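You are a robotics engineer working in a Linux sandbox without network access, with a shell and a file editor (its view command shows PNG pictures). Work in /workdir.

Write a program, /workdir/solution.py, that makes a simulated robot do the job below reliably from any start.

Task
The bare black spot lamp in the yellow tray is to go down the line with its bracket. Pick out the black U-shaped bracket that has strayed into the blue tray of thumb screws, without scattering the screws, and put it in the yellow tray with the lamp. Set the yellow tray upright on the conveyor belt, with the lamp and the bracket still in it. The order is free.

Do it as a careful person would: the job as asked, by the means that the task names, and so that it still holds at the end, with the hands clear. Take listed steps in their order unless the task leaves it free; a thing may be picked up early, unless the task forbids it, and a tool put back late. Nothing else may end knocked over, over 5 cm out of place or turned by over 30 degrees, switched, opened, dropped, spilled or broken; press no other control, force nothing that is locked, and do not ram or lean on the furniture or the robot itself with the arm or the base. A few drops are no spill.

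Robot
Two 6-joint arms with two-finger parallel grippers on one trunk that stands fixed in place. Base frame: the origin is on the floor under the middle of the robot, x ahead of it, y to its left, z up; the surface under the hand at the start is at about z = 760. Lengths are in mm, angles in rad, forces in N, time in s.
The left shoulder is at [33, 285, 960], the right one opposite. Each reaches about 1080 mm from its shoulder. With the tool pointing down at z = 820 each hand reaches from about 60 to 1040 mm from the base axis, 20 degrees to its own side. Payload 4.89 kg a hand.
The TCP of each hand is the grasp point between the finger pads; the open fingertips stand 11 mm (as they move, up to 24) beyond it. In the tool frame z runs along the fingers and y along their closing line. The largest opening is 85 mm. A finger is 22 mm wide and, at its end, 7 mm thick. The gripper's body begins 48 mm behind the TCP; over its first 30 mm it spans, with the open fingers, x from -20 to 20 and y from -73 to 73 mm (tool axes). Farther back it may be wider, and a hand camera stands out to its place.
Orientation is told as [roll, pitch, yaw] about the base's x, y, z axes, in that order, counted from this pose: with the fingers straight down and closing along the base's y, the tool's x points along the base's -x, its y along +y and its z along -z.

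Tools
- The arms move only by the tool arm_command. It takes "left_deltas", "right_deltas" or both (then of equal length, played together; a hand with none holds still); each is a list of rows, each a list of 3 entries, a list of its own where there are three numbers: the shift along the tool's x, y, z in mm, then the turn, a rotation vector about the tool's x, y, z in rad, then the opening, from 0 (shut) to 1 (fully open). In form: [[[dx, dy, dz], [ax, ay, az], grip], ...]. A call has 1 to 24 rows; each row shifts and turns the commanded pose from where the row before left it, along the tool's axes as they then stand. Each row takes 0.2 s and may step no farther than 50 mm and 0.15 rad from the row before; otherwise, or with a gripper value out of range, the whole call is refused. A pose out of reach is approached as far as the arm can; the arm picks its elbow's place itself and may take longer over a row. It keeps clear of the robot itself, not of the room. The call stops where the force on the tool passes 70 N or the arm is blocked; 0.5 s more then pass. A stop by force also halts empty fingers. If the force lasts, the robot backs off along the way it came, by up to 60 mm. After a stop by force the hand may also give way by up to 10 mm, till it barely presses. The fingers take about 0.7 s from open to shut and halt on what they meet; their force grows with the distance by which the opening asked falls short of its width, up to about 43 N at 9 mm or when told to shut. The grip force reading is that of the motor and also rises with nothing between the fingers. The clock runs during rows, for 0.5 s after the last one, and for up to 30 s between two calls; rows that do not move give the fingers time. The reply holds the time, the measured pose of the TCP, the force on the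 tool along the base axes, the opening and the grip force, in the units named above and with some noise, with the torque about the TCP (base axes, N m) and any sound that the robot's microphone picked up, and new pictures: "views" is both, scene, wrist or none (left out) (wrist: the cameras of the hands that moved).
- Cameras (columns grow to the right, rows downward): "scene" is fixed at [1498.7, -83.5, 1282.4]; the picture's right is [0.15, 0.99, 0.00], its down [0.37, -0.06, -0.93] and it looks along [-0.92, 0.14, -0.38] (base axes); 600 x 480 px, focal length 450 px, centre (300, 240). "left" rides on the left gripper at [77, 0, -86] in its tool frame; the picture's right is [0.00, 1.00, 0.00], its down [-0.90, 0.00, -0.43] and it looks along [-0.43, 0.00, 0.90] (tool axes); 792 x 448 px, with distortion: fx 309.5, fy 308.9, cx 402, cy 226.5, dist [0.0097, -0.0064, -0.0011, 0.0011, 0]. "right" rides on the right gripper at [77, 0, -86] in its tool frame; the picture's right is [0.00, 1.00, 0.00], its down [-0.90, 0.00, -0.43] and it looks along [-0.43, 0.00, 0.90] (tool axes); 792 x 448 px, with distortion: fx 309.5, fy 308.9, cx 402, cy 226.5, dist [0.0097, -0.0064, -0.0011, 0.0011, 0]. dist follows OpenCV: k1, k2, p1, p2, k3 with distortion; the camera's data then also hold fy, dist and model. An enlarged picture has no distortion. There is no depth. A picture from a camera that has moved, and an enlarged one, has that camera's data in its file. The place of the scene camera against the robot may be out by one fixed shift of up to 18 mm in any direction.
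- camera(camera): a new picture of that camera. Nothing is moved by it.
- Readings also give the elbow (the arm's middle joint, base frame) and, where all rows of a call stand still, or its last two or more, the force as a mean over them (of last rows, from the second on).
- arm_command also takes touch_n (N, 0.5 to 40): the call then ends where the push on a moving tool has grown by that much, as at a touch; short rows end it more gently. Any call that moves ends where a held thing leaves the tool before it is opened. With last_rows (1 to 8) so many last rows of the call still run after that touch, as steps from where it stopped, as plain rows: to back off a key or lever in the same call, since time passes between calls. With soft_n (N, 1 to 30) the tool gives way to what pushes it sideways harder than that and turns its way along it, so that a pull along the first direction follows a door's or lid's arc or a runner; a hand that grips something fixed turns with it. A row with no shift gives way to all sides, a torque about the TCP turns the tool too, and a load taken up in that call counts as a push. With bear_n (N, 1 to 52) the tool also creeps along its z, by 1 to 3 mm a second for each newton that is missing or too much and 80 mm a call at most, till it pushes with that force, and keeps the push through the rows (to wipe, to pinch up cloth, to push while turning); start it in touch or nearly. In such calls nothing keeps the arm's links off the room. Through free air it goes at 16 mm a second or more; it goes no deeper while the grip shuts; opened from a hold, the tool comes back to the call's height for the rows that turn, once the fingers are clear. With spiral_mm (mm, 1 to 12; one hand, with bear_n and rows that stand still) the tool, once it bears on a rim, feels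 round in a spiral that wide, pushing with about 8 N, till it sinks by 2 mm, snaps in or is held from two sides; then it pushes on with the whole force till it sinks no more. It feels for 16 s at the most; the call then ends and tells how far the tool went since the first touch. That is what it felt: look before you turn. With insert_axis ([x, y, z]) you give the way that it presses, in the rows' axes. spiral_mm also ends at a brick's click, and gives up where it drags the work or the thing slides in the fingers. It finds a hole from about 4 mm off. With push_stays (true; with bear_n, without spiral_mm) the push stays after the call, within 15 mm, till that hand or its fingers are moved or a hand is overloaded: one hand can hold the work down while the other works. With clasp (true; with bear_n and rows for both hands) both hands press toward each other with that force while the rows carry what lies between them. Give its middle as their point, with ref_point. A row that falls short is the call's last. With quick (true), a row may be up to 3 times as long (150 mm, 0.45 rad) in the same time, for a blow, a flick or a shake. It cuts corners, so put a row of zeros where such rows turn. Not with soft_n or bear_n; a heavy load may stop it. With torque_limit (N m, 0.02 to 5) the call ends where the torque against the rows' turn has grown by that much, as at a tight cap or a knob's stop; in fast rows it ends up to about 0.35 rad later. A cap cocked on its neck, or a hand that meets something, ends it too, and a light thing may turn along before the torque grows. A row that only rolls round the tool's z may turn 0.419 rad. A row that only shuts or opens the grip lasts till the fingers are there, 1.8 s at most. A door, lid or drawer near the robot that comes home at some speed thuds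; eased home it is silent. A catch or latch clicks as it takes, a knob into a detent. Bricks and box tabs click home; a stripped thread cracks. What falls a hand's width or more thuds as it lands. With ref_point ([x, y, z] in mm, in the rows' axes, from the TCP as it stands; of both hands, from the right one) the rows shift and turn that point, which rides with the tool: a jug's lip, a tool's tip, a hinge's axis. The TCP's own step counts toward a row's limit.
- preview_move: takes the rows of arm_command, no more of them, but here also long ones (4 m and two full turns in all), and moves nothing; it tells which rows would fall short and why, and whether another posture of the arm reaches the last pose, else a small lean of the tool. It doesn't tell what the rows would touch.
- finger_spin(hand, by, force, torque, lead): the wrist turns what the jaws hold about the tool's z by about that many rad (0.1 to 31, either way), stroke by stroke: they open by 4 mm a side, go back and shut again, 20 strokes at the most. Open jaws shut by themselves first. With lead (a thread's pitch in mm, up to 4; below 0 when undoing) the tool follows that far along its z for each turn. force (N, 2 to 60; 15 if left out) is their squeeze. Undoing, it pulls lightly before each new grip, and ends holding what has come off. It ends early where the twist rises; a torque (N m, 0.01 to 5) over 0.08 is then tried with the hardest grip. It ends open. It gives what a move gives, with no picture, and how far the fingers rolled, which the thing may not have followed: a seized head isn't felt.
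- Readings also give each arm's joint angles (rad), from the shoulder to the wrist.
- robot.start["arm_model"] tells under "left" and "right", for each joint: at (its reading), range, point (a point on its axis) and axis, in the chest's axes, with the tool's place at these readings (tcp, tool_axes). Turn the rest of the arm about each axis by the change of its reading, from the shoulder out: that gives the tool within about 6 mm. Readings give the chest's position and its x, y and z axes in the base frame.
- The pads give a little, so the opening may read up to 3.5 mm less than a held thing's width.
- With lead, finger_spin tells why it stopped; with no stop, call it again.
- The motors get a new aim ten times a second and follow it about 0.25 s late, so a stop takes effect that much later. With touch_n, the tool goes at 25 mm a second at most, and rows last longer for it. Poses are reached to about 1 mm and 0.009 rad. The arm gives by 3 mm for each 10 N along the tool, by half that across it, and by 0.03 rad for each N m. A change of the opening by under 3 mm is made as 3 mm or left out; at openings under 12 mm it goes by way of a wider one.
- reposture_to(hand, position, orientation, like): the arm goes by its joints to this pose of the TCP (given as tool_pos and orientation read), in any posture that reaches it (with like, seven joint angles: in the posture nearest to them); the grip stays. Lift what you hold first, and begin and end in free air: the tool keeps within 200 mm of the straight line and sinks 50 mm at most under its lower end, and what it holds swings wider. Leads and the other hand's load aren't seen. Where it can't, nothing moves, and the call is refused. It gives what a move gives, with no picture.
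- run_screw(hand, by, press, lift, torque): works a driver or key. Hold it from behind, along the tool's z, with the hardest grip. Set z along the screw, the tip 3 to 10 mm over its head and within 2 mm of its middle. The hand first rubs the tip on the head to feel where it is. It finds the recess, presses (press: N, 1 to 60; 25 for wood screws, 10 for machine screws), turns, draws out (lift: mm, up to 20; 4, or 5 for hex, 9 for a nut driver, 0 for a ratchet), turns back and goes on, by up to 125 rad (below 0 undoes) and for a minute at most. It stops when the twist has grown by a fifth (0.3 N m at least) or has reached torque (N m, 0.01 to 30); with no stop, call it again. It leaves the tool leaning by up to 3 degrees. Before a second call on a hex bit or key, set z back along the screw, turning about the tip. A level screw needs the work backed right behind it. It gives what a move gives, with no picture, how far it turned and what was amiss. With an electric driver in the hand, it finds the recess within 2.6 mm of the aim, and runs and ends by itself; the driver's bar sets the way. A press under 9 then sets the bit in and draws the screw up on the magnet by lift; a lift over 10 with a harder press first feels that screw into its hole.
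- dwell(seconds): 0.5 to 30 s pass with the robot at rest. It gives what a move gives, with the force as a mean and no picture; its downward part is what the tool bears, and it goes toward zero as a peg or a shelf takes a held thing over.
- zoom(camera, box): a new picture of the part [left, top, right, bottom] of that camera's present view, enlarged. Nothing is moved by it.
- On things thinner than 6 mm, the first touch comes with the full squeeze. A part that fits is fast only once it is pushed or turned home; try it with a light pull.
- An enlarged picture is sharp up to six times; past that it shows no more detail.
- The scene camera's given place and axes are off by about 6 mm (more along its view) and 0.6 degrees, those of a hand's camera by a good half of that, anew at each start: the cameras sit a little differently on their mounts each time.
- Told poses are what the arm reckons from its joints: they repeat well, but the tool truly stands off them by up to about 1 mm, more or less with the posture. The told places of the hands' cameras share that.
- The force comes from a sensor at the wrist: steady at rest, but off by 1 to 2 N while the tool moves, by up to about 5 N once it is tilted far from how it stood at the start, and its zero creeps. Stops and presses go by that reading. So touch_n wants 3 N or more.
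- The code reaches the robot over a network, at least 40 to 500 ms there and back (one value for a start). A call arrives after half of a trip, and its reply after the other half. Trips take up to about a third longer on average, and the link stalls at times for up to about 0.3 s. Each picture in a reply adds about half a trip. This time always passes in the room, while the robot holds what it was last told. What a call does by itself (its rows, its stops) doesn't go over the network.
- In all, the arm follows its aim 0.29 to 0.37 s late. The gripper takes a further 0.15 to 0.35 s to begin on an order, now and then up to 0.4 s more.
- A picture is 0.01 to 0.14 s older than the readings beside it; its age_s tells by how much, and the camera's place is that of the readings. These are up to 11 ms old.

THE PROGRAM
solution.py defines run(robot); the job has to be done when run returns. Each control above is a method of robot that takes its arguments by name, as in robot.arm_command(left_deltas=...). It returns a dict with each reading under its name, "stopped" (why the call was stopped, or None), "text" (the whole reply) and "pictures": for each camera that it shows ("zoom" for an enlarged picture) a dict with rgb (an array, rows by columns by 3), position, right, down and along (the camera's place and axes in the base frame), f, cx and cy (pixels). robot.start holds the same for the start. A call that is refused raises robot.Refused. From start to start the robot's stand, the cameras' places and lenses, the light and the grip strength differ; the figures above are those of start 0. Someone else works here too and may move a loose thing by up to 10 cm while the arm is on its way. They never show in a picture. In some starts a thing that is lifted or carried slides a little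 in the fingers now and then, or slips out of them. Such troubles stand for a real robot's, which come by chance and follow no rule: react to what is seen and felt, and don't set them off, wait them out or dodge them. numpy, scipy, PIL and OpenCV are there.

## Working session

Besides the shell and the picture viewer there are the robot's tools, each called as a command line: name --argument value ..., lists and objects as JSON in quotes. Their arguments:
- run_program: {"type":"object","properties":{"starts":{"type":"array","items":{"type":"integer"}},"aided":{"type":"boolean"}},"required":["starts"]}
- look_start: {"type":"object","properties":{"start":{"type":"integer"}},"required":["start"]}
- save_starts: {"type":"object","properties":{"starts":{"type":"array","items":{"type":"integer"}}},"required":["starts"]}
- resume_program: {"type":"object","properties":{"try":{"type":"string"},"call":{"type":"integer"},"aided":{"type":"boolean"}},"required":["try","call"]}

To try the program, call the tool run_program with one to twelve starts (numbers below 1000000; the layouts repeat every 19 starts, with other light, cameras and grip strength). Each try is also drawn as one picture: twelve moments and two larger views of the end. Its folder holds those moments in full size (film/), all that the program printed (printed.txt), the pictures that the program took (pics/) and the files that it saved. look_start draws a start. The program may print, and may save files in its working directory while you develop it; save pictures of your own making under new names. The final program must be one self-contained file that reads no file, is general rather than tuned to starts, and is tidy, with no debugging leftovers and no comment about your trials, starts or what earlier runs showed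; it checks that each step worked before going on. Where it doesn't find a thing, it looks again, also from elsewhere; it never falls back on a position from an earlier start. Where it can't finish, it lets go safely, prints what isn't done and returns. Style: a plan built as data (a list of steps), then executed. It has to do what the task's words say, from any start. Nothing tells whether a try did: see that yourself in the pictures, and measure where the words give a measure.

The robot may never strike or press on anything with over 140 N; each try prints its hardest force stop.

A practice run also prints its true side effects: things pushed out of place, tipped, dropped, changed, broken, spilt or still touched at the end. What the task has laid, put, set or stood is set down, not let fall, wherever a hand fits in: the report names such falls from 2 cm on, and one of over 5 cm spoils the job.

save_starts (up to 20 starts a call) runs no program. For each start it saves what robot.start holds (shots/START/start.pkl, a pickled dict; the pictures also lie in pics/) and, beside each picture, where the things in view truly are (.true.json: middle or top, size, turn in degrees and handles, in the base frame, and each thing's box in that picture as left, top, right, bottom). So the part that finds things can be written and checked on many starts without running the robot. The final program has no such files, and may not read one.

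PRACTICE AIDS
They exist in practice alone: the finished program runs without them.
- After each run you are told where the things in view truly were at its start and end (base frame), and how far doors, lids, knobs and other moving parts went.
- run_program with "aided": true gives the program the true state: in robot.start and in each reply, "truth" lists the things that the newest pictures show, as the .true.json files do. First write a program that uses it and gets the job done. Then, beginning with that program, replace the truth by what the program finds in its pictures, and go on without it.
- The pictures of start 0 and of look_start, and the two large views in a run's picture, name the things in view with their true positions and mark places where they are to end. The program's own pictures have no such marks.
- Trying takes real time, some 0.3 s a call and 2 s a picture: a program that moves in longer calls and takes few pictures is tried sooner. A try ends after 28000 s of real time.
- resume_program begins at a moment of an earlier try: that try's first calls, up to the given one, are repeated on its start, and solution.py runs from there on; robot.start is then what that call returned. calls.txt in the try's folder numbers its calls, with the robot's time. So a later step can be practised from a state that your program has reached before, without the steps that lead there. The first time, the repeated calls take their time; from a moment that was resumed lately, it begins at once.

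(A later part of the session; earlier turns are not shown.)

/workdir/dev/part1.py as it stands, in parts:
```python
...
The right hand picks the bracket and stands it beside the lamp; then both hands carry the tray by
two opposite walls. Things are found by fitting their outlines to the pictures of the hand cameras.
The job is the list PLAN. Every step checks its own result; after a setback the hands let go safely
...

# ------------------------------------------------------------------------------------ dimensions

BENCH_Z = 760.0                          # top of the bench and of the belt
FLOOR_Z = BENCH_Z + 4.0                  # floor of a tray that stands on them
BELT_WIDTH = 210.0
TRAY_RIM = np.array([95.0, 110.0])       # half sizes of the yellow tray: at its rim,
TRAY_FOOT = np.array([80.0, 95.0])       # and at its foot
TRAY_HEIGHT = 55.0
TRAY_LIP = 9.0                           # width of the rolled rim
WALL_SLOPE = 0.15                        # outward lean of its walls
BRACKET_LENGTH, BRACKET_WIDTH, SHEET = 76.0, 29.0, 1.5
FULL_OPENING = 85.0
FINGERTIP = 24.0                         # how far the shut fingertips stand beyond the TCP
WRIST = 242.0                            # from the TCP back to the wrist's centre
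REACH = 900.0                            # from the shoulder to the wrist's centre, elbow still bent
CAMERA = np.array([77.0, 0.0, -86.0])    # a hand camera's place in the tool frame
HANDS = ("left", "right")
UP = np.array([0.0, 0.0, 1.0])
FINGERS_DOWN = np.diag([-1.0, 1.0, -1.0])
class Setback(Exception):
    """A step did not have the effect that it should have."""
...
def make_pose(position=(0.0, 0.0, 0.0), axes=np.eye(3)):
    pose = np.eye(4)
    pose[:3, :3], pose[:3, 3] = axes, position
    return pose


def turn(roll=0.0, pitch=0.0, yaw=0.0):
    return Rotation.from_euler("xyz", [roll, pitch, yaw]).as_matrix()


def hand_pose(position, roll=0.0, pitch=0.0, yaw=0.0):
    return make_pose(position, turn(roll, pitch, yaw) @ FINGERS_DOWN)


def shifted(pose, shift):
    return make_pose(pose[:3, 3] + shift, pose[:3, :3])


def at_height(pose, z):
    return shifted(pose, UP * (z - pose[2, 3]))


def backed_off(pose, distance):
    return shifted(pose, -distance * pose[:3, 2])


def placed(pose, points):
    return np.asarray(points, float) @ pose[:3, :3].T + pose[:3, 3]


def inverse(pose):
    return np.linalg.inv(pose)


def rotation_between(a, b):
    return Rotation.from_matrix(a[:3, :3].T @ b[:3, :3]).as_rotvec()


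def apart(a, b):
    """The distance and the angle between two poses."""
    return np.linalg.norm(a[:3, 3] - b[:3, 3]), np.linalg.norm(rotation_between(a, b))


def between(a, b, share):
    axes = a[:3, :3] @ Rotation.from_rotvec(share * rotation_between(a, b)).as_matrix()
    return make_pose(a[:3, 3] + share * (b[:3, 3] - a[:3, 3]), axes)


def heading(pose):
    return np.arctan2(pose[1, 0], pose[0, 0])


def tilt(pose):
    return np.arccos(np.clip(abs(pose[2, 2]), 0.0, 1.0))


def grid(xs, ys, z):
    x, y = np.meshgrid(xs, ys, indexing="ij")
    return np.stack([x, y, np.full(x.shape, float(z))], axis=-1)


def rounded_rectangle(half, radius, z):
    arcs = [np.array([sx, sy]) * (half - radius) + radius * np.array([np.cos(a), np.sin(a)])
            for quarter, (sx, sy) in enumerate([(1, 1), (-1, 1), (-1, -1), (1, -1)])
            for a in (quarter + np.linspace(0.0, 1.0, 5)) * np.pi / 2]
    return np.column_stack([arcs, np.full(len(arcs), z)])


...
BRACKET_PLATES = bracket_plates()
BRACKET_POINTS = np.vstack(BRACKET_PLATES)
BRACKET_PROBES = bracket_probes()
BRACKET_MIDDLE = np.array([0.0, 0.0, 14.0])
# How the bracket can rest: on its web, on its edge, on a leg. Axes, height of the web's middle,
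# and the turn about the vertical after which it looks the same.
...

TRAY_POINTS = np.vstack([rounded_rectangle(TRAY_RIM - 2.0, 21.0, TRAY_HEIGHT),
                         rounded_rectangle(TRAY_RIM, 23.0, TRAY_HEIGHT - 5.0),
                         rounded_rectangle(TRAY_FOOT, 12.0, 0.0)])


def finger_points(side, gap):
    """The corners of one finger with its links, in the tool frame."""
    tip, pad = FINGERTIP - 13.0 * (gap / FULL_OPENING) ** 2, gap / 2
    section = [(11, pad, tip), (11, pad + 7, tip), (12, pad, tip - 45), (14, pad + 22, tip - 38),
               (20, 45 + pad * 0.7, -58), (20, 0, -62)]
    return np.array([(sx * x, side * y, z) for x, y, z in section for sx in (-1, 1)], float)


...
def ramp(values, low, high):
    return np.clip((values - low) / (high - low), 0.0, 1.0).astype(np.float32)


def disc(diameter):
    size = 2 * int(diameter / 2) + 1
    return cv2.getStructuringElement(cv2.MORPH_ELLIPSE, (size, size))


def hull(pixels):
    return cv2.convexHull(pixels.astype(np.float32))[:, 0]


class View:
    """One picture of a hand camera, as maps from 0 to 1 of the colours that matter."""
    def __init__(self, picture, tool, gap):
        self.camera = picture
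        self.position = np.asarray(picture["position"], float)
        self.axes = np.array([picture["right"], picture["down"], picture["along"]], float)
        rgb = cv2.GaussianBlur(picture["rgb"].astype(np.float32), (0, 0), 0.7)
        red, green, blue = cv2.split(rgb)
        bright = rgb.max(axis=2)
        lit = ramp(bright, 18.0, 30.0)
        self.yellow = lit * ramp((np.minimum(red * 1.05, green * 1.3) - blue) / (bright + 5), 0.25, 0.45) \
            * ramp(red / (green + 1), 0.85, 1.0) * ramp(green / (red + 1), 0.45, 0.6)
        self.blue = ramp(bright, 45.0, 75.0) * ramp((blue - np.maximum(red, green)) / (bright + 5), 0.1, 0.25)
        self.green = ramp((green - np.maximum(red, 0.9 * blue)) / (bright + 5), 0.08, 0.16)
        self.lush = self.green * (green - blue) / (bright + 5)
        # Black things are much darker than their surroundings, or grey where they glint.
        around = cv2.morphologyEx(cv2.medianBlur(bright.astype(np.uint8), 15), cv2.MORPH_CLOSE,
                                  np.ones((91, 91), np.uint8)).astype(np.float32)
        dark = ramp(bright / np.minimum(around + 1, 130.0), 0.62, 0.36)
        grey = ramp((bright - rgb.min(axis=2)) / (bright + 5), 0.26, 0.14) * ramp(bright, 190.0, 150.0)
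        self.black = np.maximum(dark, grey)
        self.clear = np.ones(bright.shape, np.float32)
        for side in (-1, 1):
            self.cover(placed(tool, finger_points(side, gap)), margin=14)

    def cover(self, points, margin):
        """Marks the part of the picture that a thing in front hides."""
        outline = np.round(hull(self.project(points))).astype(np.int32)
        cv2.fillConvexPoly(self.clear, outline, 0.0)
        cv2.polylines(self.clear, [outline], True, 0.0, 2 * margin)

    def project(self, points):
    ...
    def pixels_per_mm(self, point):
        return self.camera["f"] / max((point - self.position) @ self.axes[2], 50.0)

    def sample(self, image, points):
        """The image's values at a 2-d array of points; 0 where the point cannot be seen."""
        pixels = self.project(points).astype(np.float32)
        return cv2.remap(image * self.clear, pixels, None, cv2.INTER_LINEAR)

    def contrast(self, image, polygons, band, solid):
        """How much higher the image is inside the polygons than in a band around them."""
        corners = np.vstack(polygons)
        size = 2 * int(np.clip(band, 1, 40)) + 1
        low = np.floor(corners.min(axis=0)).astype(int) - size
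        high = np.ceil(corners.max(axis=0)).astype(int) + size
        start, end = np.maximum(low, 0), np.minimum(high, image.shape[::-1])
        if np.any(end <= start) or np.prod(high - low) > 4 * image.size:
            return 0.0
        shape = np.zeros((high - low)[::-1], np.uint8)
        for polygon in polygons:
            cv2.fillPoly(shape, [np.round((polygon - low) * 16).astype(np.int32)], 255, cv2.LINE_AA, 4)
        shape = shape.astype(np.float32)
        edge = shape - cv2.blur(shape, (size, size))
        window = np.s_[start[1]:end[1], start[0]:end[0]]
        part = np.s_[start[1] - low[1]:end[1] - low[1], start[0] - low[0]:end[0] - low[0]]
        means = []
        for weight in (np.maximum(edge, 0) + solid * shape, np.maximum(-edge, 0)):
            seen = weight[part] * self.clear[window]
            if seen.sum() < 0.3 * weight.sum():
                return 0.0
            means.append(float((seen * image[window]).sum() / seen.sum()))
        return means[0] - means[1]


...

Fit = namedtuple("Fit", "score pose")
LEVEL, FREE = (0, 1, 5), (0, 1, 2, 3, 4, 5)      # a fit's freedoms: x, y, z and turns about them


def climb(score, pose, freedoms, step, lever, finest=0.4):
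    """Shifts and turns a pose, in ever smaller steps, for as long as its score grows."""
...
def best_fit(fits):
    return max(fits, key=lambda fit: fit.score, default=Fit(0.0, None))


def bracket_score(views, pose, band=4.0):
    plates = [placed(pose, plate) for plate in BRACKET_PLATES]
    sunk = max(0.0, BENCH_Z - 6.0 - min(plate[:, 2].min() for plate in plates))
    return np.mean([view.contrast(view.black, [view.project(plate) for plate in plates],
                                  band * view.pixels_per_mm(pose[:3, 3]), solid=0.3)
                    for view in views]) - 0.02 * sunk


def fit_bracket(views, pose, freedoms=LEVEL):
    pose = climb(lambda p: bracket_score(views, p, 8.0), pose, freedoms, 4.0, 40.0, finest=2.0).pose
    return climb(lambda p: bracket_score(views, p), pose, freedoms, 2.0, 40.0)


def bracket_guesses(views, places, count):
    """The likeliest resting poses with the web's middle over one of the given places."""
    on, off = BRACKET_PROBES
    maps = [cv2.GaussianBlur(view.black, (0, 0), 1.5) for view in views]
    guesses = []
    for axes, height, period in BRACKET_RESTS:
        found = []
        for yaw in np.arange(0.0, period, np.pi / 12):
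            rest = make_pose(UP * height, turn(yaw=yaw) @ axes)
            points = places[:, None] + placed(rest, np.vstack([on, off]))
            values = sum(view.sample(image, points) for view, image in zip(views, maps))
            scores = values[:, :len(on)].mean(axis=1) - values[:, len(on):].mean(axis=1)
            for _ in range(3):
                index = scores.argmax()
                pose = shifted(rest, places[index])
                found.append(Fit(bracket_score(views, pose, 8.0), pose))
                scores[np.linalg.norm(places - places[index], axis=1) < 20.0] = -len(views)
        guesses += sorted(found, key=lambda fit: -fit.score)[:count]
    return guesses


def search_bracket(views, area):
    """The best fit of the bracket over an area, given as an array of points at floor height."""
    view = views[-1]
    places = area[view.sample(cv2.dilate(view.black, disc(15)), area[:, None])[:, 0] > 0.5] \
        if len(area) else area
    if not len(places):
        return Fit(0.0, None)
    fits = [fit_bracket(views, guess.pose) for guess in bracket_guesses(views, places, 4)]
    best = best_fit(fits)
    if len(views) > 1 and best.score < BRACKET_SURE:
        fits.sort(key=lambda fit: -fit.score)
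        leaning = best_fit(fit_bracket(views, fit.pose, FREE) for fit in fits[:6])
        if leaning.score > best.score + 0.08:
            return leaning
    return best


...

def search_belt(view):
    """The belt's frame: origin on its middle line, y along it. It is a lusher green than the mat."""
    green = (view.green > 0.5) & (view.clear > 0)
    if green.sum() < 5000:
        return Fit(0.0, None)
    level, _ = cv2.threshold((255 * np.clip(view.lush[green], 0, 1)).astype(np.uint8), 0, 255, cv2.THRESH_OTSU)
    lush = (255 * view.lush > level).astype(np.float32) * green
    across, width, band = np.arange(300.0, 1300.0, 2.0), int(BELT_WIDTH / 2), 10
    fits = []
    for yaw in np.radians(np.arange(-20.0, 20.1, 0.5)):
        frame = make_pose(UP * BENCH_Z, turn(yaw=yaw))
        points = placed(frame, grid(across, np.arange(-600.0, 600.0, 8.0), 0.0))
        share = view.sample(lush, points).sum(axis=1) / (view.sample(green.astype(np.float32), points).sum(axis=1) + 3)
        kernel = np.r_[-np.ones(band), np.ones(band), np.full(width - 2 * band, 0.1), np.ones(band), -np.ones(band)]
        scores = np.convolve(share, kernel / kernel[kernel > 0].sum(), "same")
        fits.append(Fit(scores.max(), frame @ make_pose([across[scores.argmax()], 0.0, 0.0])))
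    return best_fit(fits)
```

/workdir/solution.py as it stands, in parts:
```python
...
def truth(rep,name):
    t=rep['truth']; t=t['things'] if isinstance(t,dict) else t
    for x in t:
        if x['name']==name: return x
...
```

View /workdir/pics/a.jpg

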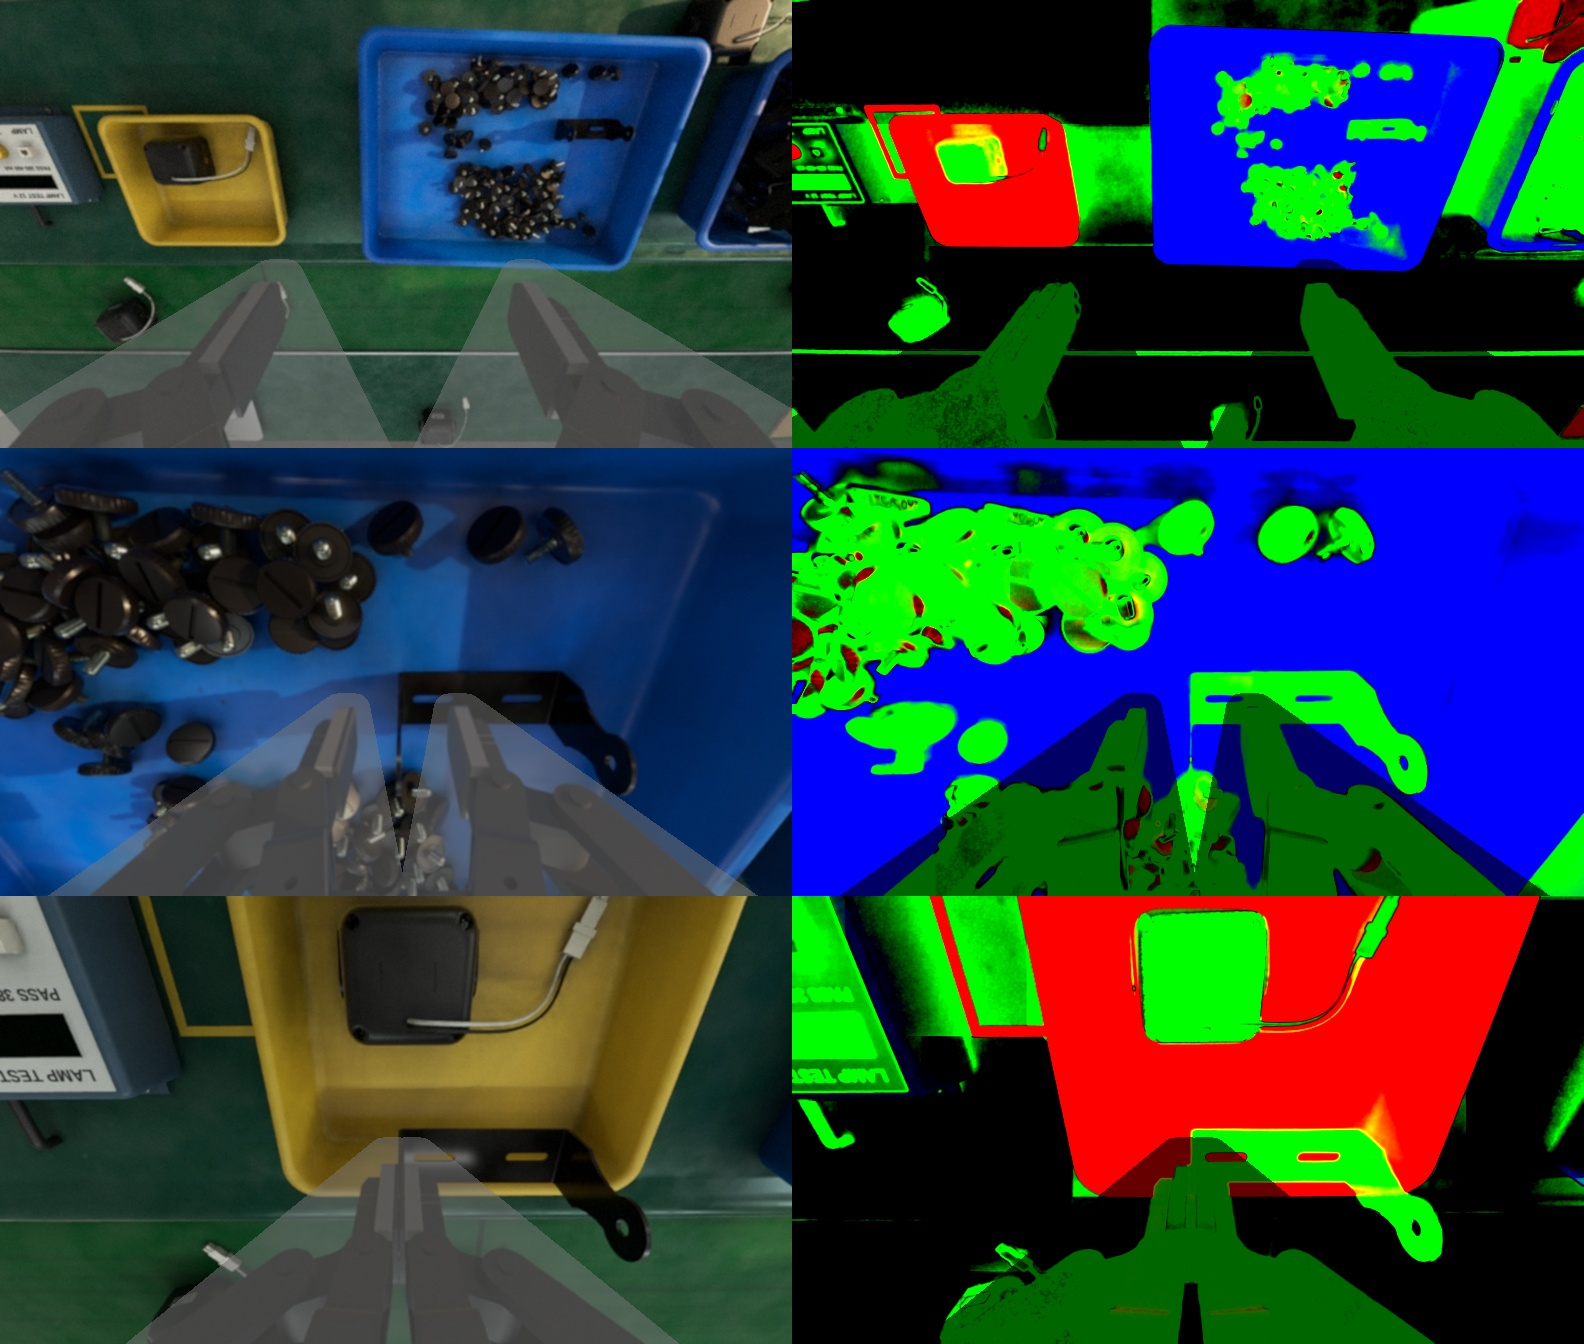

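```bash
cd /workdir; python3 - <<'E'
s=open('dev/part1.py').read()
def rep(a,b):
    global s
    assert s.count(a)==1,a
    s=s.replace(a,b)
rep('''        dark = ramp(bright / np.minimum(around + 1, 130.0), 0.62, 0.36)
''','''        dark = ramp(bright / np.minimum(around + 1, 130.0), 0.56, 0.32) * (1 - self.green * lit)
''')
a=s.index('def finger_points'); b=s.index('# ------',a)
s=s[:a]+'''def finger_parts(gap):
    """The corners of each finger and of the links that carry it, in the tool frame."""
    tip, pad = FINGERTIP - 13.0 * (gap / FULL_OPENING) ** 2, gap / 2
    finger = [(11, pad, tip), (11, pad + 7, tip), (12, pad, tip - 45), (13, pad + 16, tip - 42)]
    links = [(18, pad, tip - 42), (14, pad + 24, tip - 42), (20, 42 + 0.7 * pad, -56), (20, 0.5 * pad, -56)]
    return [np.array([(sx * x, side * y, z) for x, y, z in section for sx in (-1, 1)], float)
            for section in (finger, links) for side in (-1, 1)]


'''+s[b:]
rep('''        for side in (-1, 1):
            self.cover(placed(tool, finger_points(side, gap)), margin=14)
''','''        for part in finger_parts(gap):
            self.cover(placed(tool, part), margin=16)
''')
a=s.index('def bracket_guesses'); b=s.index('def search_belt')
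s=s[:a]+'''def guesses(views, images, probes, rest, yaws, places):
    """For each yaw, the few places where most probes on a shape show it and most beside it do not."""
    on, off = probes
    for yaw in yaws:
        turned = make_pose(axes=turn(yaw=yaw)) @ rest
        points = places[:, None] + placed(turned, np.vstack([on, off]))
        values = sum(view.sample(image - 0.5, points) for view, image in zip(views, images))
        scores = values[:, :len(on)].mean(axis=1) - values[:, len(on):].mean(axis=1)
        for _ in range(3):
            place = places[scores.argmax()]
            yield shifted(turned, place)
            scores[np.linalg.norm(places - place, axis=1) < 20.0] = -np.inf


def search_bracket(views, area):
    """The best fit of the bracket over an area, given as an array of points at floor height."""
    if len(area):
        area = area[views[-1].sample(cv2.dilate(views[-1].black, disc(15)), area[:, None])[:, 0] > 0.5]
    if not len(area):
        return NO_FIT
    images = [cv2.GaussianBlur(view.black, (0, 0), 1.5) for view in views]
    fits = []
    for rest, period in BRACKET_RESTS:
        poses = guesses(views, images, BRACKET_PROBES, rest, np.arange(0.0, period, np.pi / 12), area)
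        poses = sorted(poses, key=lambda pose: -bracket_score(views, pose, 8.0))
        fits += [fit_bracket(views, pose) for pose in poses[:4]]
    fits.sort(key=lambda fit: -fit.score)
    if len(views) > 1 and fits[0].score < SURE:
        leaning = best_fit(fit_bracket(views, fit.pose, FREE) for fit in fits[:6])
        if leaning.score > fits[0].score + 0.08:
            return leaning
    return fits[0]


def area_around(point, radius, spacing=4.0):
    steps = np.arange(-radius, radius + 1.0, spacing)
    area = grid(point[0] + steps, point[1] + steps, FLOOR_Z).reshape(-1, 3)
    return area[np.linalg.norm(area[:, :2] - point[:2], axis=1) <= radius]


def bench_grid(z, spacing):
    return grid(np.arange(200.0, 1200.0, spacing), np.arange(-800.0, 800.0, spacing), z)


def largest_patch(mask):
    count, labels, stats, _ = cv2.connectedComponentsWithStats(mask.astype(np.uint8))
    return labels == 1 + stats[1:, cv2.CC_STAT_AREA].argmax() if count > 1 else labels > 0


def screw_tray_area(view):
    """The inside of the blue tray whose floor shows; a tray heaped with parts has no such area."""
    points = bench_grid(FLOOR_Z, 4.0)
    blue = cv2.blur(view.sample(view.blue, points), (45, 45))
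    seen = cv2.blur(view.sample(view.clear, points), (45, 45))
    inside = largest_patch(blue > 0.36 * seen + 0.02).astype(np.uint8)
    if inside.any():
        cv2.fillConvexPoly(inside, cv2.convexHull(cv2.findNonZero(inside)), 1)
    return points[inside > 0]


def tray_score(views, pose, band=8.0):
    points = placed(pose, TRAY_POINTS)
    return np.mean([view.contrast(view.yellow, [hull(view.project(points))],
                                  band * view.pixels_per_mm(pose[:3, 3]), solid=0.0) for view in views])


def fit_tray(views, pose, freedoms=LEVEL):
    pose = climb(lambda p: tray_score(views, p, 18.0), pose, freedoms, 6.0, 110.0, finest=3.0).pose
    return climb(lambda p: tray_score(views, p), pose, freedoms, 2.0, 110.0)


def search_tray(view):
    """The best fit of the yellow tray, standing level, to the largest yellow patch."""
    points = bench_grid(BENCH_Z + TRAY_HEIGHT, 2.0)
    yellow = (view.sample(view.yellow, points) > 0.5).astype(np.uint8)
    patch = points[largest_patch(cv2.morphologyEx(yellow, cv2.MORPH_OPEN, disc(6)))]
    if len(patch) < 1500:
        return NO_FIT
    places = area_around(patch.mean(axis=0), 110.0, 8.0) + UP * (BENCH_Z - FLOOR_Z)
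    poses = guesses([view], [view.yellow], TRAY_PROBES, np.eye(4), np.arange(0.0, np.pi, np.pi / 24), places)
    poses = sorted(poses, key=lambda pose: -tray_score([view], pose, 18.0))
    return best_fit(fit_tray([view], pose) for pose in poses[:3])


'''+s[b:]
rep('''Fit = namedtuple("Fit", "score pose")
''','''Fit = namedtuple("Fit", "score pose")
NO_FIT = Fit(0.0, None)
SURE, LIKELY, POSSIBLE = 0.7, 0.55, 0.4          # scores of a fit
''')
s=s.replace('default=Fit(0.0, None)','default=NO_FIT').replace('return Fit(0.0, None)','return NO_FIT')
a=s.index('# How the bracket can rest'); b=s.index('TRAY_POINTS =')
s=s[:a]+'''# How it can rest (on its web, on its edge, on a leg) and after what turn it looks the same again.
BRACKET_RESTS = [(np.eye(4), np.pi),
                 (make_pose(UP * BRACKET_WIDTH / 2, turn(roll=np.pi / 2)), 2 * np.pi),
                 (make_pose(UP * BRACKET_LENGTH / 2, turn(pitch=np.pi / 2)), 2 * np.pi)]
# Where it can be pinched: the point, the closing line, the thickness there and how unwelcome it is.
BRACKET_PINCHES = [((side * 37.25, 0, 40), (1, 0, 0), SHEET, 5.0) for side in (-1, 1)] \\
    + [((0, 0, SHEET / 2), (0, 0, 1), SHEET, 0.0)] \\
    + [((side * 33, 0, 9), (0, 1, 0), BRACKET_WIDTH, 25.0) for side in (-1, 1)]

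'''+s[b:]
rep('''BRACKET_POINTS = np.vstack(BRACKET_PLATES)
''','''BRACKET_POINTS = np.vstack([np.linspace(a, b, 2 + int(np.linalg.norm(b - a) / 5.0))
                            for plate in BRACKET_PLATES for a, b in zip(plate, np.roll(plate, 1, axis=0))])
''')
rep('''                         rounded_rectangle(TRAY_FOOT, 12.0, 0.0)])
''','''                         rounded_rectangle(TRAY_FOOT, 12.0, 0.0)])
TRAY_PROBES = [np.array([(*(half * (u, v)), TRAY_HEIGHT) for u, v in product(np.linspace(-1, 1, 9), repeat=2)
                         if max(abs(u), abs(v)) == 1 and min(abs(u), abs(v)) < 1])
               for half in (TRAY_RIM - 9.0, TRAY_RIM + 9.0)]
''')
rep("if seen.sum() < 0.3 * weight.sum():","if seen.sum() < 0.2 * weight.sum():")
rep("np.prod(high - low) > 4 * image.size","np.prod(high - low) > 8 * image.size")
open('dev/part1.py','w').write(s)
E
cat > dev/part2.py <<'E'


# ------------------------------------------------------------------------------------------ arms

class Arms:
    """Straight moves between poses, the fingers and the hand cameras."""

    def __init__(self, robot):
        self.robot, self.readings = robot, robot.start
        self.aim = {hand: self.pose(hand) for hand in HANDS}
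        self.opening = {hand: FULL_OPENING for hand in HANDS}
        chest = make_pose(robot.start["chest position"], np.transpose(robot.start["chest axes"]))
        self.shoulder = {hand: placed(chest, robot.start["arm_model"][hand]["point"][0]) for hand in HANDS}

    def pose(self, hand):
        return hand_pose(self.readings[f"{hand}_tool_pos"], *self.readings[f"{hand}_orientation"])

    def gap(self, hand):
        return self.readings[f"{hand}_finger_gap"]

    def stretch(self, hand, pose):
        return np.linalg.norm(backed_off(pose, WRIST)[:3, 3] - self.shoulder[hand])

    def follow(self, paths, touch=None):
        """Plays a list of poses for each given hand. Returns why it was stopped, or None."""
        for first in range(0, len(next(iter(paths.values()))), 24):
            parts = {hand: [self.aim[hand]] + path[first:first + 24] for hand, path in paths.items()}
            order = {f"{hand}_deltas": [[(inverse(a) @ b)[:3, 3].tolist(), rotation_between(a, b).tolist(),
                                         self.opening[hand] / FULL_OPENING] for a, b in zip(part, part[1:])]
                     for hand, part in parts.items()}
            if touch:
                order["touch_n"] = touch
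            self.readings = self.robot.arm_command(**order)
            if self.readings["stopped"]:
                for hand, part in parts.items():
                    now = self.pose(hand)
                    nearest = min(part, key=lambda pose: np.dot(apart(pose, now), (1.0, 100.0)))
                    self.aim[hand] = make_pose(now[:3, 3], nearest[:3, :3])
                return self.readings["stopped"]
            self.aim.update({hand: part[-1] for hand, part in parts.items()})
        return None

    def move(self, goals, step=45.0, touch=None):
        """Moves empty hands in straight lines. Returns why they were stopped, or None."""
        for _ in range(2):
            rows = max(rows_needed(self.aim[hand], goal, step) for hand, goal in goals.items())
            stopped = self.follow({hand: [between(self.aim[hand], goal, (i + 1) / rows) for i in range(rows)]
                                   for hand, goal in goals.items()}, touch)
            if stopped:
                return stopped
            astray = [hand for hand, goal in goals.items()
                      if np.any(np.array(apart(self.pose(hand), goal)) > (3.0, 0.025))]
            if not astray:
                return None
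            self.aim.update({hand: self.pose(hand) for hand in astray})
        near = all(apart(self.pose(hand), goal)[0] < 6.0 for hand, goal in goals.items())
        return None if near else "the arm fell short"

    def rise(self, hands):
        """Draws hands that are low back along their fingers, to above the trays."""
        low = {hand: backed_off(self.aim[hand], (TRAVEL_Z - self.aim[hand][2, 3]) / -self.aim[hand][2, 2])
               for hand in hands if self.aim[hand][2, 3] < TRAVEL_Z - 15.0}
        return self.move(low, step=20.0) if low else None

    def travel(self, goals, opening=FULL_OPENING):
        """Takes empty hands to poses above the trays."""
        stopped = self.rise(goals)
        self.opening.update({hand: opening for hand in goals})
        stopped = stopped or self.move(goals)
        if stopped:
            raise Setback(f"a hand did not get to its place: {stopped}")

    def grip(self, hands, opening):
        self.opening.update({hand: opening for hand in hands})
        self.follow({hand: [self.aim[hand]] * 3 for hand in hands})

    def view(self, hand):
        return View(self.robot.camera(camera=hand)["pictures"][hand], self.pose(hand), self.gap(hand))

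    def look_at(self, point, height=340.0, aside=0.0):
        """The right hand's view of a point on the bench, from as nearly above it as the arm gets."""
        camera = np.array([point[0] - 0.2 * height, point[1] + aside, BENCH_Z + height])
        home = (self.shoulder["right"] - camera) * (1, 1, 0)
        for share in np.arange(0.0, 0.6, 0.01):
            place = camera + share * home
            pitch = min(0.0, 0.2 - np.arctan2(point[0] - place[0], height))
            pose = hand_pose(place, pitch=pitch) @ make_pose(-CAMERA)
            if self.stretch("right", pose) <= REACH - 15.0:
                break
        self.travel({"right": pose})
        return self.view("right")


def rows_needed(a, b, step):
    distance, angle = apart(a, b)
    return int(max(1, np.ceil(distance / step), np.ceil(angle / 0.13)))


class Load:
    """A thing in one or both hands. Its pose is reckoned from the hands."""

    def __init__(self, arms, name, pose, hands, thickness):
        self.arms, self.name, self.source, self.thickness = arms, name, pose, thickness
        self.holds = {hand: inverse(pose) @ arms.aim[hand] for hand in hands}

    @property
    def pose(self):
        hand, hold = next(iter(self.holds.items()))
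        return self.arms.aim[hand] @ inverse(hold)

    def is_in(self, hand):
        return max(0.5, self.thickness - 4.0) < self.arms.gap(hand) < self.thickness * 1.3 + 1.5

    def carry(self, goal, step=25.0, touch=None):
        """Moves the thing in a straight line. Returns why it was stopped, or None."""
        start = self.pose
        rows = max(rows_needed(start @ hold, goal @ hold, step) for hold in self.holds.values())
        shares = np.arange(1, rows + 1) / rows
        if not touch:
            shares = np.sin(np.linspace(0.0, np.pi / 2, int(np.ceil(rows * np.pi / 2)) + 1)[1:]) ** 2
        return self.arms.follow({hand: [between(start, goal, share) @ hold for share in shares]
                                 for hand, hold in self.holds.items()}, touch)

    def lower(self, goal):
        """Lowers the thing until it touches. Returns how far over the goal that was, or None."""
        for height, step in ((12.0, 4.0), (-12.0, 2.0)):
            if self.pose[2, 3] > goal[2, 3] + height and self.carry(shifted(goal, UP * height), step, TOUCH):
                return self.pose[2, 3] - goal[2, 3]
        return None

    def release(self):
        self.arms.grip(self.holds, min(self.thickness + RELEASE_ROOM, FULL_OPENING))
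        self.arms.rise(self.holds)


# -------------------------------------------------------------------------------------- planning

def pinch_poses(bracket):
    """Every way to pinch the bracket from above, as (hand pose, thickness, cost)."""
    points = placed(bracket, BRACKET_POINTS)
    for (point, line, thickness, cost), side, lean in product(BRACKET_PINCHES, (-1, 1), (0.0, -0.3, 0.3)):
        y = side * bracket[:3, :3] @ line
        if abs(y[2]) > 0.65:
            continue
        z = y[2] * y - UP
        z /= np.linalg.norm(z)
        pose = make_pose(placed(bracket, point), np.column_stack([np.cross(y, z), y, z]) @ turn(pitch=lean))
        pose = backed_off(pose, FINGERTIP - 16.0)
        lowest = min(placed(pose, part)[:, 2].min() for part in finger_parts(thickness + 12.0))
        pose = backed_off(pose, max(0.0, FLOOR_Z + 4.0 - lowest) / -pose[2, 2])
        x, y, z = placed(inverse(pose), points).T
        under_fingers = (abs(x) < 14) & (z < FINGERTIP + 2) & (abs(y) < (thickness + PINCH_ROOM) / 2 + 10)
        pinched = under_fingers & (abs(y) < thickness / 2 + 3)
        if pinched.any() and not (under_fingers & ~pinched).any() and z.min() > -42.0:
            overlap = FINGERTIP - z[pinched].min()
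            yield pose, thickness, cost + 40 * abs(pose[2, 1]) + 50 * abs(lean) + 2 * max(0.0, 22.0 - overlap)


def hand_yaw(pose):
    return np.arctan2(-pose[0, 1], pose[1, 1])


def yaw_cost(pose):
    """The camera should stay on the robot's side of the hand, or on its right."""
    return 25.0 * max(0.0, abs(hand_yaw(pose) - 0.4) - 1.2) + 2.0 * abs(hand_yaw(pose))


def choose_pinch(arms, view, bracket, middle, failed):
    """The pinch that keeps the fingers best off screws and walls, as (hand pose, thickness)."""
    others = view.black.copy()
    for plate in BRACKET_PLATES:
        outline = np.round(view.project(placed(bracket, plate))).astype(np.int32)
        cv2.fillPoly(others, [outline], 0.0)
        cv2.polylines(others, [outline], True, 0.0, 7)
    choices = []
    for pose, thickness, cost in pinch_poses(bracket):
        if arms.stretch("right", shifted(pose, UP * LIFT)) > REACH + 15.0 or abs(hand_yaw(pose) - 0.4) > 2.4:
            continue
        half = (thickness + PINCH_ROOM) / 2 + 9.0
        tips = placed(pose, grid(np.linspace(-13, 13, 7), np.linspace(-half, half, 13), FINGERTIP))
        depth = np.clip((FLOOR_Z + 40.0 - tips[..., 2].min()) / 30.0, 0.0, 1.0)
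        tips[..., 2] = FLOOR_Z + 10.0
        cost += 80.0 * depth * view.sample(others, tips).mean() + yaw_cost(pose)
        cost += 0.1 * np.linalg.norm(pose[:2, 3] - middle[:2])
        cost += 30.0 * sum(np.linalg.norm(pose[:3, 3] - other[:3, 3]) < 12.0 for other in failed)
        choices.append((cost, pose, thickness))
    if not choices:
        raise Setback("the bracket lies where the hand cannot pinch it")
    return min(choices, key=lambda choice: choice[0])[1:]


FLOOR_GRID = grid(np.arange(-120.0, 121.0, 2.0), np.arange(-120.0, 121.0, 2.0), 0.0)


def tray_contents(view, tray):
    """Where the tray's floor is covered, on FLOOR_GRID. Thin wires are left out."""
    covered = view.sample(1 - view.yellow, placed(tray, FLOOR_GRID + UP * 15.0)) > 0.5
    covered &= np.all(abs(FLOOR_GRID[..., :2]) < TRAY_FOOT, axis=-1)
    return cv2.morphologyEx(covered.astype(np.uint8), cv2.MORPH_OPEN, disc(3)) > 0


def choose_rest(arms, load, tray, contents):
    """The pose for the held bracket on the tray's floor with the most room around it and the fingers."""
    free = np.all(abs(FLOOR_GRID[..., :2]) < TRAY_FOOT, axis=-1) & ~contents
    room = 2.0 * (cv2.distanceTransform(free.astype(np.uint8), cv2.DIST_L2, 5)
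                  - cv2.distanceTransform((~free).astype(np.uint8), cv2.DIST_L2, 5))
    in_hand = inverse(load.holds["right"])
    fingers = finger_parts(load.thickness + RELEASE_ROOM)[:2]
    shape = np.vstack([placed(in_hand, BRACKET_POINTS), *fingers])
    places = FLOOR_GRID[14:-14:2, 14:-14:2].reshape(-1, 3)
    choices = []
    for yaw in np.arange(-np.pi, np.pi, np.pi / 8):
        hand = hand_pose((0, 0, 0), yaw=yaw)
        cells = np.round((places[:, None] + placed(hand, shape) + 120.0) / 2.0).astype(int).clip(0, 120)
        rooms = room[cells[..., 0], cells[..., 1]].min(axis=1)
        off_middle = np.linalg.norm((places + placed(hand @ in_hand, BRACKET_MIDDLE))[:, :2], axis=1)
        best = (rooms - 0.05 * off_middle).argmax()
        hand = tray @ shifted(hand, places[best])
        hand = shifted(hand, UP * (FLOOR_Z - placed(hand, shape)[:, 2].min()))
        if rooms[best] > -2.0 and arms.stretch("right", shifted(hand, UP * LIFT)) <= REACH + 15.0:
            choices.append((0.5 * yaw_cost(hand) - rooms[best], hand))
    if not choices:
        raise Setback("there is no room for the bracket in the yellow tray")
    return min(choices, key=lambda choice: choice[0])[1] @ in_hand


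def wall_frame(tray):
    """The tray's pose turned by quarters so that its x points ahead, and its half length along y."""
    quarters = int(np.round(heading(tray) / (np.pi / 2)))
    return tray @ make_pose(axes=turn(yaw=-quarters * np.pi / 2)), TRAY_RIM[1 - quarters % 2]


def wall_hold(hand, half, along, lean):
    """A hand's pose on the wall of its own side, in the tray's wall frame, with the pads flat on it."""
    side = 1.0 if hand == "left" else -1.0
    axes = turn(roll=-side * WALL_SLOPE) @ turn(pitch=-lean) @ FINGERS_DOWN
    return backed_off(make_pose([along, side * (half - TRAY_LIP / 2), TRAY_HEIGHT - 2.5], axes), -HOLD_DEPTH)


def choose_wall_places(view, frame, half):
    """Where along the two walls the fingers have room, with the tray's middle between the hands."""
    def clutter(side, along):
        xs = along + np.linspace(-16, 16, 9)
        inside = placed(frame, grid(xs, side * (half - np.linspace(14, 34, 6)), 40.0))
        outside = placed(frame, grid(xs, side * (half + np.linspace(6, 24, 6)), TRAY_HEIGHT))
        return (view.sample(view.black * (1 - view.yellow), inside).mean()
                + view.sample(1 - np.maximum(view.green, view.yellow), outside).mean())
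    offsets = np.arange(-50.0, 51.0, 10.0)
    costs = {(side, along): 200 * max(0.0, clutter(side, along) - 0.1) + 0.2 * abs(along)
             for side in (1, -1) for along in offsets}
    left, right = min(product(offsets, offsets),
                      key=lambda pair: costs[1, pair[0]] + costs[-1, pair[1]] + 0.4 * abs(pair[0] + pair[1] + 10))
    return {"left": left, "right": right}


def belt_room(view, belt):
    """For places along the belt, how far the belt is seen to be clear to either side."""
    along = np.arange(-800.0, 800.0, 4.0)
    points = placed(belt, grid(np.arange(-92.0, 93.0, 4.0), along, 0.0))
    foreign = (view.sample(1 - np.maximum(view.green, view.yellow), points) > 0.5).astype(np.uint8)
    blocked = cv2.morphologyEx(foreign, cv2.MORPH_OPEN, np.ones((3, 3), np.uint8)).any(axis=0)
    blocked |= view.sample(view.clear, points).mean(axis=0) < 0.6
    blocked[[0, -1]] = True
    return along, abs(along[:, None] - along[blocked]).min(axis=1)


# ----------------------------------------------------------------------------------------- steps

TRAVEL_Z = BENCH_Z + 130.0               # an empty hand's TCP clears the trays at this height
LIFT = 105.0                             # a carried thing clears them when raised this far
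PINCH_ROOM, RELEASE_ROOM = 32.0, 24.0    # how much wider than a thing the fingers open
HOLD_DEPTH = 5.0                         # how far the TCP goes below the middle of the tray's lip
TOUCH = 3.5                              # N
PARKING = hand_pose([450.0, 580.0, 1150.0])
LOOKOUTS = [(560.0, -80.0), (560.0, 200.0), (600.0, -380.0), (800.0, -80.0), (420.0, -80.0)]
BELT_LOOKOUTS = [(870.0, -40.0), (950.0, -150.0), (760.0, 60.0)]


class Job:
    """What is known about the bench, and the steps that work on it."""

    def __init__(self, robot):
        self.arms = Arms(robot)
        self.load = None
        self.tray = self.belt = self.bracket = None
        self.tray_view = self.belt_view = self.bracket_view = None
        self.contents = self.screw_area = None
        self.bracket_last_seen = None
        self.failed_pinches = []
        self.wall_holds = self.belt_place = None

    # What already holds

    def bracket_in_tray(self):
        if self.bracket is None or self.tray is None:
            return False
        middle = placed(inverse(self.tray) @ self.bracket, BRACKET_MIDDLE)
        return bool(np.all(abs(middle[:2]) < TRAY_FOOT - 4.0))

    def tray_on_belt(self):
        if self.tray is None or self.belt is None or tilt(self.tray) > 0.1:
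            return False
        foot = placed(inverse(self.belt) @ self.tray, rounded_rectangle(TRAY_FOOT, 12.0, 0.0))
        return bool(abs(foot[:, 0]).max() < BELT_WIDTH / 2 - 2.0)

    # Looking

    def clear_left_arm(self):
        self.arms.travel({"left": PARKING})

    def find_belt(self):
        for point in BELT_LOOKOUTS:
            view = self.arms.look_at(point, height=350.0)
            fit = search_belt(view)
            if fit.score >= SURE:
                self.belt, self.belt_view = fit.pose, view
                return
        raise Setback("the conveyor belt was not found")

    def find_tray(self):
        for rough in self.tray_leads():
            for _ in range(3):
                view = self.arms.look_at(rough[:3, 3])
                fit = search_tray(view)
                if fit.score < POSSIBLE:
                    break
                centred, rough = apart(fit.pose, rough)[0] < 40.0, fit.pose
                if centred:
                    if fit.score < LIKELY:
                        fit = fit_tray([view, self.arms.look_at(rough[:3, 3], aside=-110.0)], rough, FREE)
                    if fit.score < LIKELY:
                        break
                    self.tray, self.tray_view = fit.pose, view
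                    self.contents = tray_contents(view, self.tray)
                    return
        raise Setback("the yellow tray was not found")

    def tray_leads(self):
        if self.tray is not None:
            yield self.tray
        for point in LOOKOUTS:
            fit = search_tray(self.arms.look_at(point, height=460.0))
            if fit.score >= 0.25:
                yield fit.pose

    def find_bracket(self):
        best = NO_FIT
        for point in self.bracket_leads():
            views = [self.arms.look_at(point, height=280.0, aside=aside) for aside in (-90.0, 10.0)]
            fit = search_bracket(views, area_around(point, 130.0))
            if fit.score > best.score:
                best, self.bracket_view = fit, views[-1]
            if best.score >= LIKELY:
                break
        self.bracket = best.pose if best.score >= POSSIBLE else None
        if self.bracket is None:
            raise Setback("the bracket was not found")
        self.bracket_last_seen = self.bracket[:3, 3]

    def bracket_leads(self):
        """Places worth a close look: where it was last, then whatever the wide views suggest."""
        if self.bracket_last_seen is not None:
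            yield self.bracket_last_seen
        for point in LOOKOUTS:
            view = self.arms.look_at(point, height=460.0)
            area = screw_tray_area(view)
            if self.screw_area is None and len(area):
                self.screw_area = area
            if self.bracket_last_seen is not None:
                area = np.vstack([area, area_around(self.bracket_last_seen, 200.0),
                                  area_around(self.tray[:3, 3], 110.0)])
            fit = search_bracket([view], area)
            if fit.score >= POSSIBLE:
                yield fit.pose[:3, 3]

    # The bracket

    def take_bracket(self):
        arms, view = self.arms, self.bracket_view
        middle = self.bracket[:3, 3] if self.screw_area is None else self.screw_area.mean(axis=0)
        pinch, thickness = choose_pinch(arms, view, self.bracket, middle, self.failed_pinches)
        hold = inverse(self.bracket) @ pinch
        arms.travel({"right": backed_off(pinch, (TRAVEL_Z - pinch[2, 3]) / -pinch[2, 2])}, thickness + PINCH_ROOM)
        self.confirm_bracket(12.0)
        pinch = self.bracket @ hold
        arms.move({"right": backed_off(pinch, 65.0)}, step=20.0)
        stopped = arms.move({"right": pinch}, step=4.0, touch=TOUCH)
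        short = apart(arms.pose("right"), pinch)[0]
        if stopped and short > 8.0:
            self.failed_pinches.append(pinch)
            raise Setback("the fingers met something above the bracket")
        self.confirm_bracket(7.0)
        arms.grip(["right"], 0.0)
        self.load = Load(arms, "bracket", arms.aim["right"] @ inverse(hold), ["right"], thickness)
        if not self.load.is_in("right"):
            self.failed_pinches.append(pinch)
            raise Setback("the fingers did not close on the bracket")
        self.carry_bracket(shifted(self.load.pose, UP * LIFT), step=20.0)

    def confirm_bracket(self, tolerance):
        fit = fit_bracket([self.arms.view("right")], self.bracket)
        distance, angle = apart(fit.pose, self.bracket)
        if fit.score < POSSIBLE or distance > tolerance or angle > 0.25:
            raise Setback("the bracket is no longer where it was seen")
        self.bracket = fit.pose

    def carry_bracket(self, goal, step=40.0):
        stopped = self.load.carry(goal, step)
        self.bracket_last_seen = self.load.pose[:3, 3]
        if not self.load.is_in("right"):
            raise Setback("the bracket slipped out of the fingers")
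        if stopped:
            raise Setback(f"the bracket could not be carried: {stopped}")

    def put_bracket_in_tray(self):
        load = self.load
        for _ in range(4):
            rest = choose_rest(self.arms, load, self.tray, self.contents)
            self.carry_bracket(shifted(rest, UP * LIFT))
            if not self.tray_is_under(rest):
                continue
            self.carry_bracket(shifted(rest, UP * 62.0), step=20.0)
            height = load.lower(rest)
            if not load.is_in("right"):
                raise Setback("the bracket slipped out of the fingers")
            if height is not None and height < 32.0:
                self.let_go()
                self.bracket_last_seen = rest[:3, 3]
                return
            self.carry_bracket(shifted(rest, UP * LIFT), step=20.0)
        raise Setback("the bracket could not be lowered onto the yellow tray's floor")

    def tray_is_under(self, rest):
        """Looks past the held bracket and brings the tray's pose and contents up to date."""
        view = self.arms.view("right")
        for plate in BRACKET_PLATES:
            view.cover(placed(self.load.pose, plate), margin=22)
        fit = fit_tray([view], self.tray)
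        if fit.score >= LIKELY and np.all(np.array(apart(fit.pose, self.tray)) < (7.0, 0.08)):
            return True
        fit = search_tray(view)
        if fit.score < LIKELY:
            raise Setback("the yellow tray is no longer where it was seen")
        if apart(fit.pose, self.tray)[1] > np.pi / 2:
            fit = Fit(fit.score, fit.pose @ make_pose(axes=turn(yaw=np.pi)))
        self.tray = fit.pose
        self.contents |= tray_contents(view, self.tray)
        return False

    def check_contents(self):
        self.find_tray()
        inside = placed(self.tray, FLOOR_GRID[::2, ::2] + UP * (FLOOR_Z - BENCH_Z))
        inside = inside[np.all(abs(FLOOR_GRID[::2, ::2, :2]) < TRAY_FOOT, axis=-1)]
        fit = search_bracket([self.tray_view], inside)
        if fit.score < LIKELY:
            other = self.arms.look_at(self.tray[:3, 3], height=280.0, aside=-80.0)
            fit = search_bracket([self.tray_view, other], inside)
        self.bracket = fit.pose if fit.score >= POSSIBLE else None
        if not self.bracket_in_tray():
            raise Setback("the bracket is not in the yellow tray")
        self.bracket_last_seen = self.bracket[:3, 3]
        if not cv2.erode(self.contents.astype(np.uint8), disc(22)).any():
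            raise Setback("the lamp is not in the yellow tray")

    # The tray

    def plan_transfer(self):
        """Chooses the holds on the walls and a clear stretch of belt that both hands reach."""
        frame, half = wall_frame(self.tray)
        places = choose_wall_places(self.tray_view, frame, half)
        along, room = belt_room(self.belt_view, self.belt)
        room = room - half - 35.0
        for lean in (0.15, 0.3, 0.45):
            holds = {hand: wall_hold(hand, half, places[hand], lean) for hand in HANDS}

            def stretch(pose):
                return max(self.arms.stretch(hand, shifted(pose, UP * LIFT) @ hold) for hand, hold in holds.items())
            spots = [(self.belt @ make_pose([0.0, y, 0.0]), spare) for y, spare in zip(along, room) if spare > 0]
            spots = [(stretch(spot) - min(spare, 50.0), spot) for spot, spare in spots if stretch(spot) <= REACH]
            if spots and stretch(frame) <= REACH:
                to_frame = inverse(self.tray) @ frame
                self.wall_holds = {hand: to_frame @ hold for hand, hold in holds.items()}
                self.belt_place = min(spots, key=lambda spot: spot[0])[1] @ inverse(to_frame)
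                return
        raise Setback("the two hands do not reach both the tray and a clear stretch of the belt")

    def take_tray(self):
        arms = self.arms

        def holds(back):
            return {hand: backed_off(self.tray @ hold, back) for hand, hold in self.wall_holds.items()}
        arms.travel({"right": holds(95.0)["right"]}, TRAY_LIP + PINCH_ROOM)
        arms.travel({"left": shifted(holds(95.0)["left"], UP * 30.0)}, TRAY_LIP + PINCH_ROOM)
        arms.move(holds(95.0))
        self.confirm_tray(12.0)
        stopped = arms.move(holds(42.0), step=20.0) or arms.move(holds(0.0), step=4.0, touch=TOUCH)
        if stopped and max(apart(arms.pose(hand), hold)[0] for hand, hold in holds(0.0).items()) > 8.0:
            raise Setback("the fingers met something at the tray's rim")
        self.confirm_tray(9.0)
        arms.grip(HANDS, 0.0)
        self.load = Load(arms, "tray", self.tray, HANDS, TRAY_LIP)
        if not all(self.load.is_in(hand) for hand in HANDS):
            raise Setback("the fingers did not close on the tray's walls")

    def confirm_tray(self, tolerance):
        fit = fit_tray([self.arms.view(hand) for hand in HANDS], self.tray)
        distance, angle = apart(fit.pose, self.tray)
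        if fit.score < POSSIBLE or distance > tolerance or angle > 0.12:
            raise Setback("the yellow tray is no longer where it was seen")
        self.tray = fit.pose

    def carry_tray(self):
        for goal in (shifted(self.load.source, UP * LIFT), shifted(self.belt_place, UP * LIFT)):
            stopped = self.load.carry(goal)
            self.tray = at_height(self.load.pose, BENCH_Z)
            if not all(self.load.is_in(hand) for hand in HANDS):
                raise Setback("the tray slipped out of the fingers")
            if stopped:
                raise Setback(f"the tray could not be carried: {stopped}")

    def set_tray_down(self):
        load = self.load
        load.carry(shifted(self.belt_place, UP * 70.0), step=20.0)
        height = load.lower(self.belt_place)
        if height is None or height > 32.0:
            raise Setback("the tray did not come to rest on the belt")
        self.let_go()

    def check_result(self):
        self.clear_left_arm()
        self.check_contents()
        if not self.tray_on_belt():
            raise Setback("the yellow tray does not stand on the belt")

    # Letting go

    def let_go(self):
        load, self.load = self.load, None
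        load.release()

    def make_safe(self):
        """Puts back what is still held, opens the fingers and lifts the hands clear."""
        load = self.load
        if load is not None:
            if any(load.is_in(hand) for hand in load.holds) and apart(load.pose, load.source)[0] > 5.0:
                load.carry(at_height(load.pose, max(load.pose[2, 3], load.source[2, 3] + LIFT)))
                load.carry(shifted(load.source, UP * LIFT))
                load.lower(load.source)
                if load.name == "bracket":
                    self.bracket_last_seen = load.source[:3, 3]
                else:
                    self.tray = load.source
            self.let_go()
        self.arms.rise(HANDS)


# ------------------------------------------------------------------------------------------ plan

Step = namedtuple("Step", "name action skip_if", defaults=[None])

PLAN = [
    Step("move the left arm aside", Job.clear_left_arm),
    Step("find the yellow tray", Job.find_tray),
    Step("find the bracket", Job.find_bracket),
    Step("pick the bracket up", Job.take_bracket, Job.bracket_in_tray),
    Step("put the bracket in the yellow tray", Job.put_bracket_in_tray, Job.bracket_in_tray),
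    Step("find the conveyor belt", Job.find_belt),
    Step("see that the lamp and the bracket are in the tray", Job.check_contents),
    Step("choose the holds and the place on the belt", Job.plan_transfer, Job.tray_on_belt),
    Step("take the tray with both hands", Job.take_tray, Job.tray_on_belt),
    Step("carry the tray over the belt", Job.carry_tray, lambda job: job.load is None),
    Step("set the tray down on the belt", Job.set_tray_down, lambda job: job.load is None),
    Step("see that the tray stands on the belt with both in it", Job.check_result),
]
PASSES = 6


def execute(job, plan, refusal):
    """Runs the steps in order. Returns those that are not done."""
    for index, step in enumerate(plan):
        if step.skip_if and step.skip_if(job):
            continue
        try:
            step.action(job)
        except (Setback, refusal) as setback:
            print(f"Setback at '{step.name}': {setback}.")
            job.make_safe()
            return plan[index:]
    return []


def run(robot):
    job = Job(robot)
    for _ in range(PASSES):
        undone = execute(job, PLAN, robot.Refused)
        if not undone:
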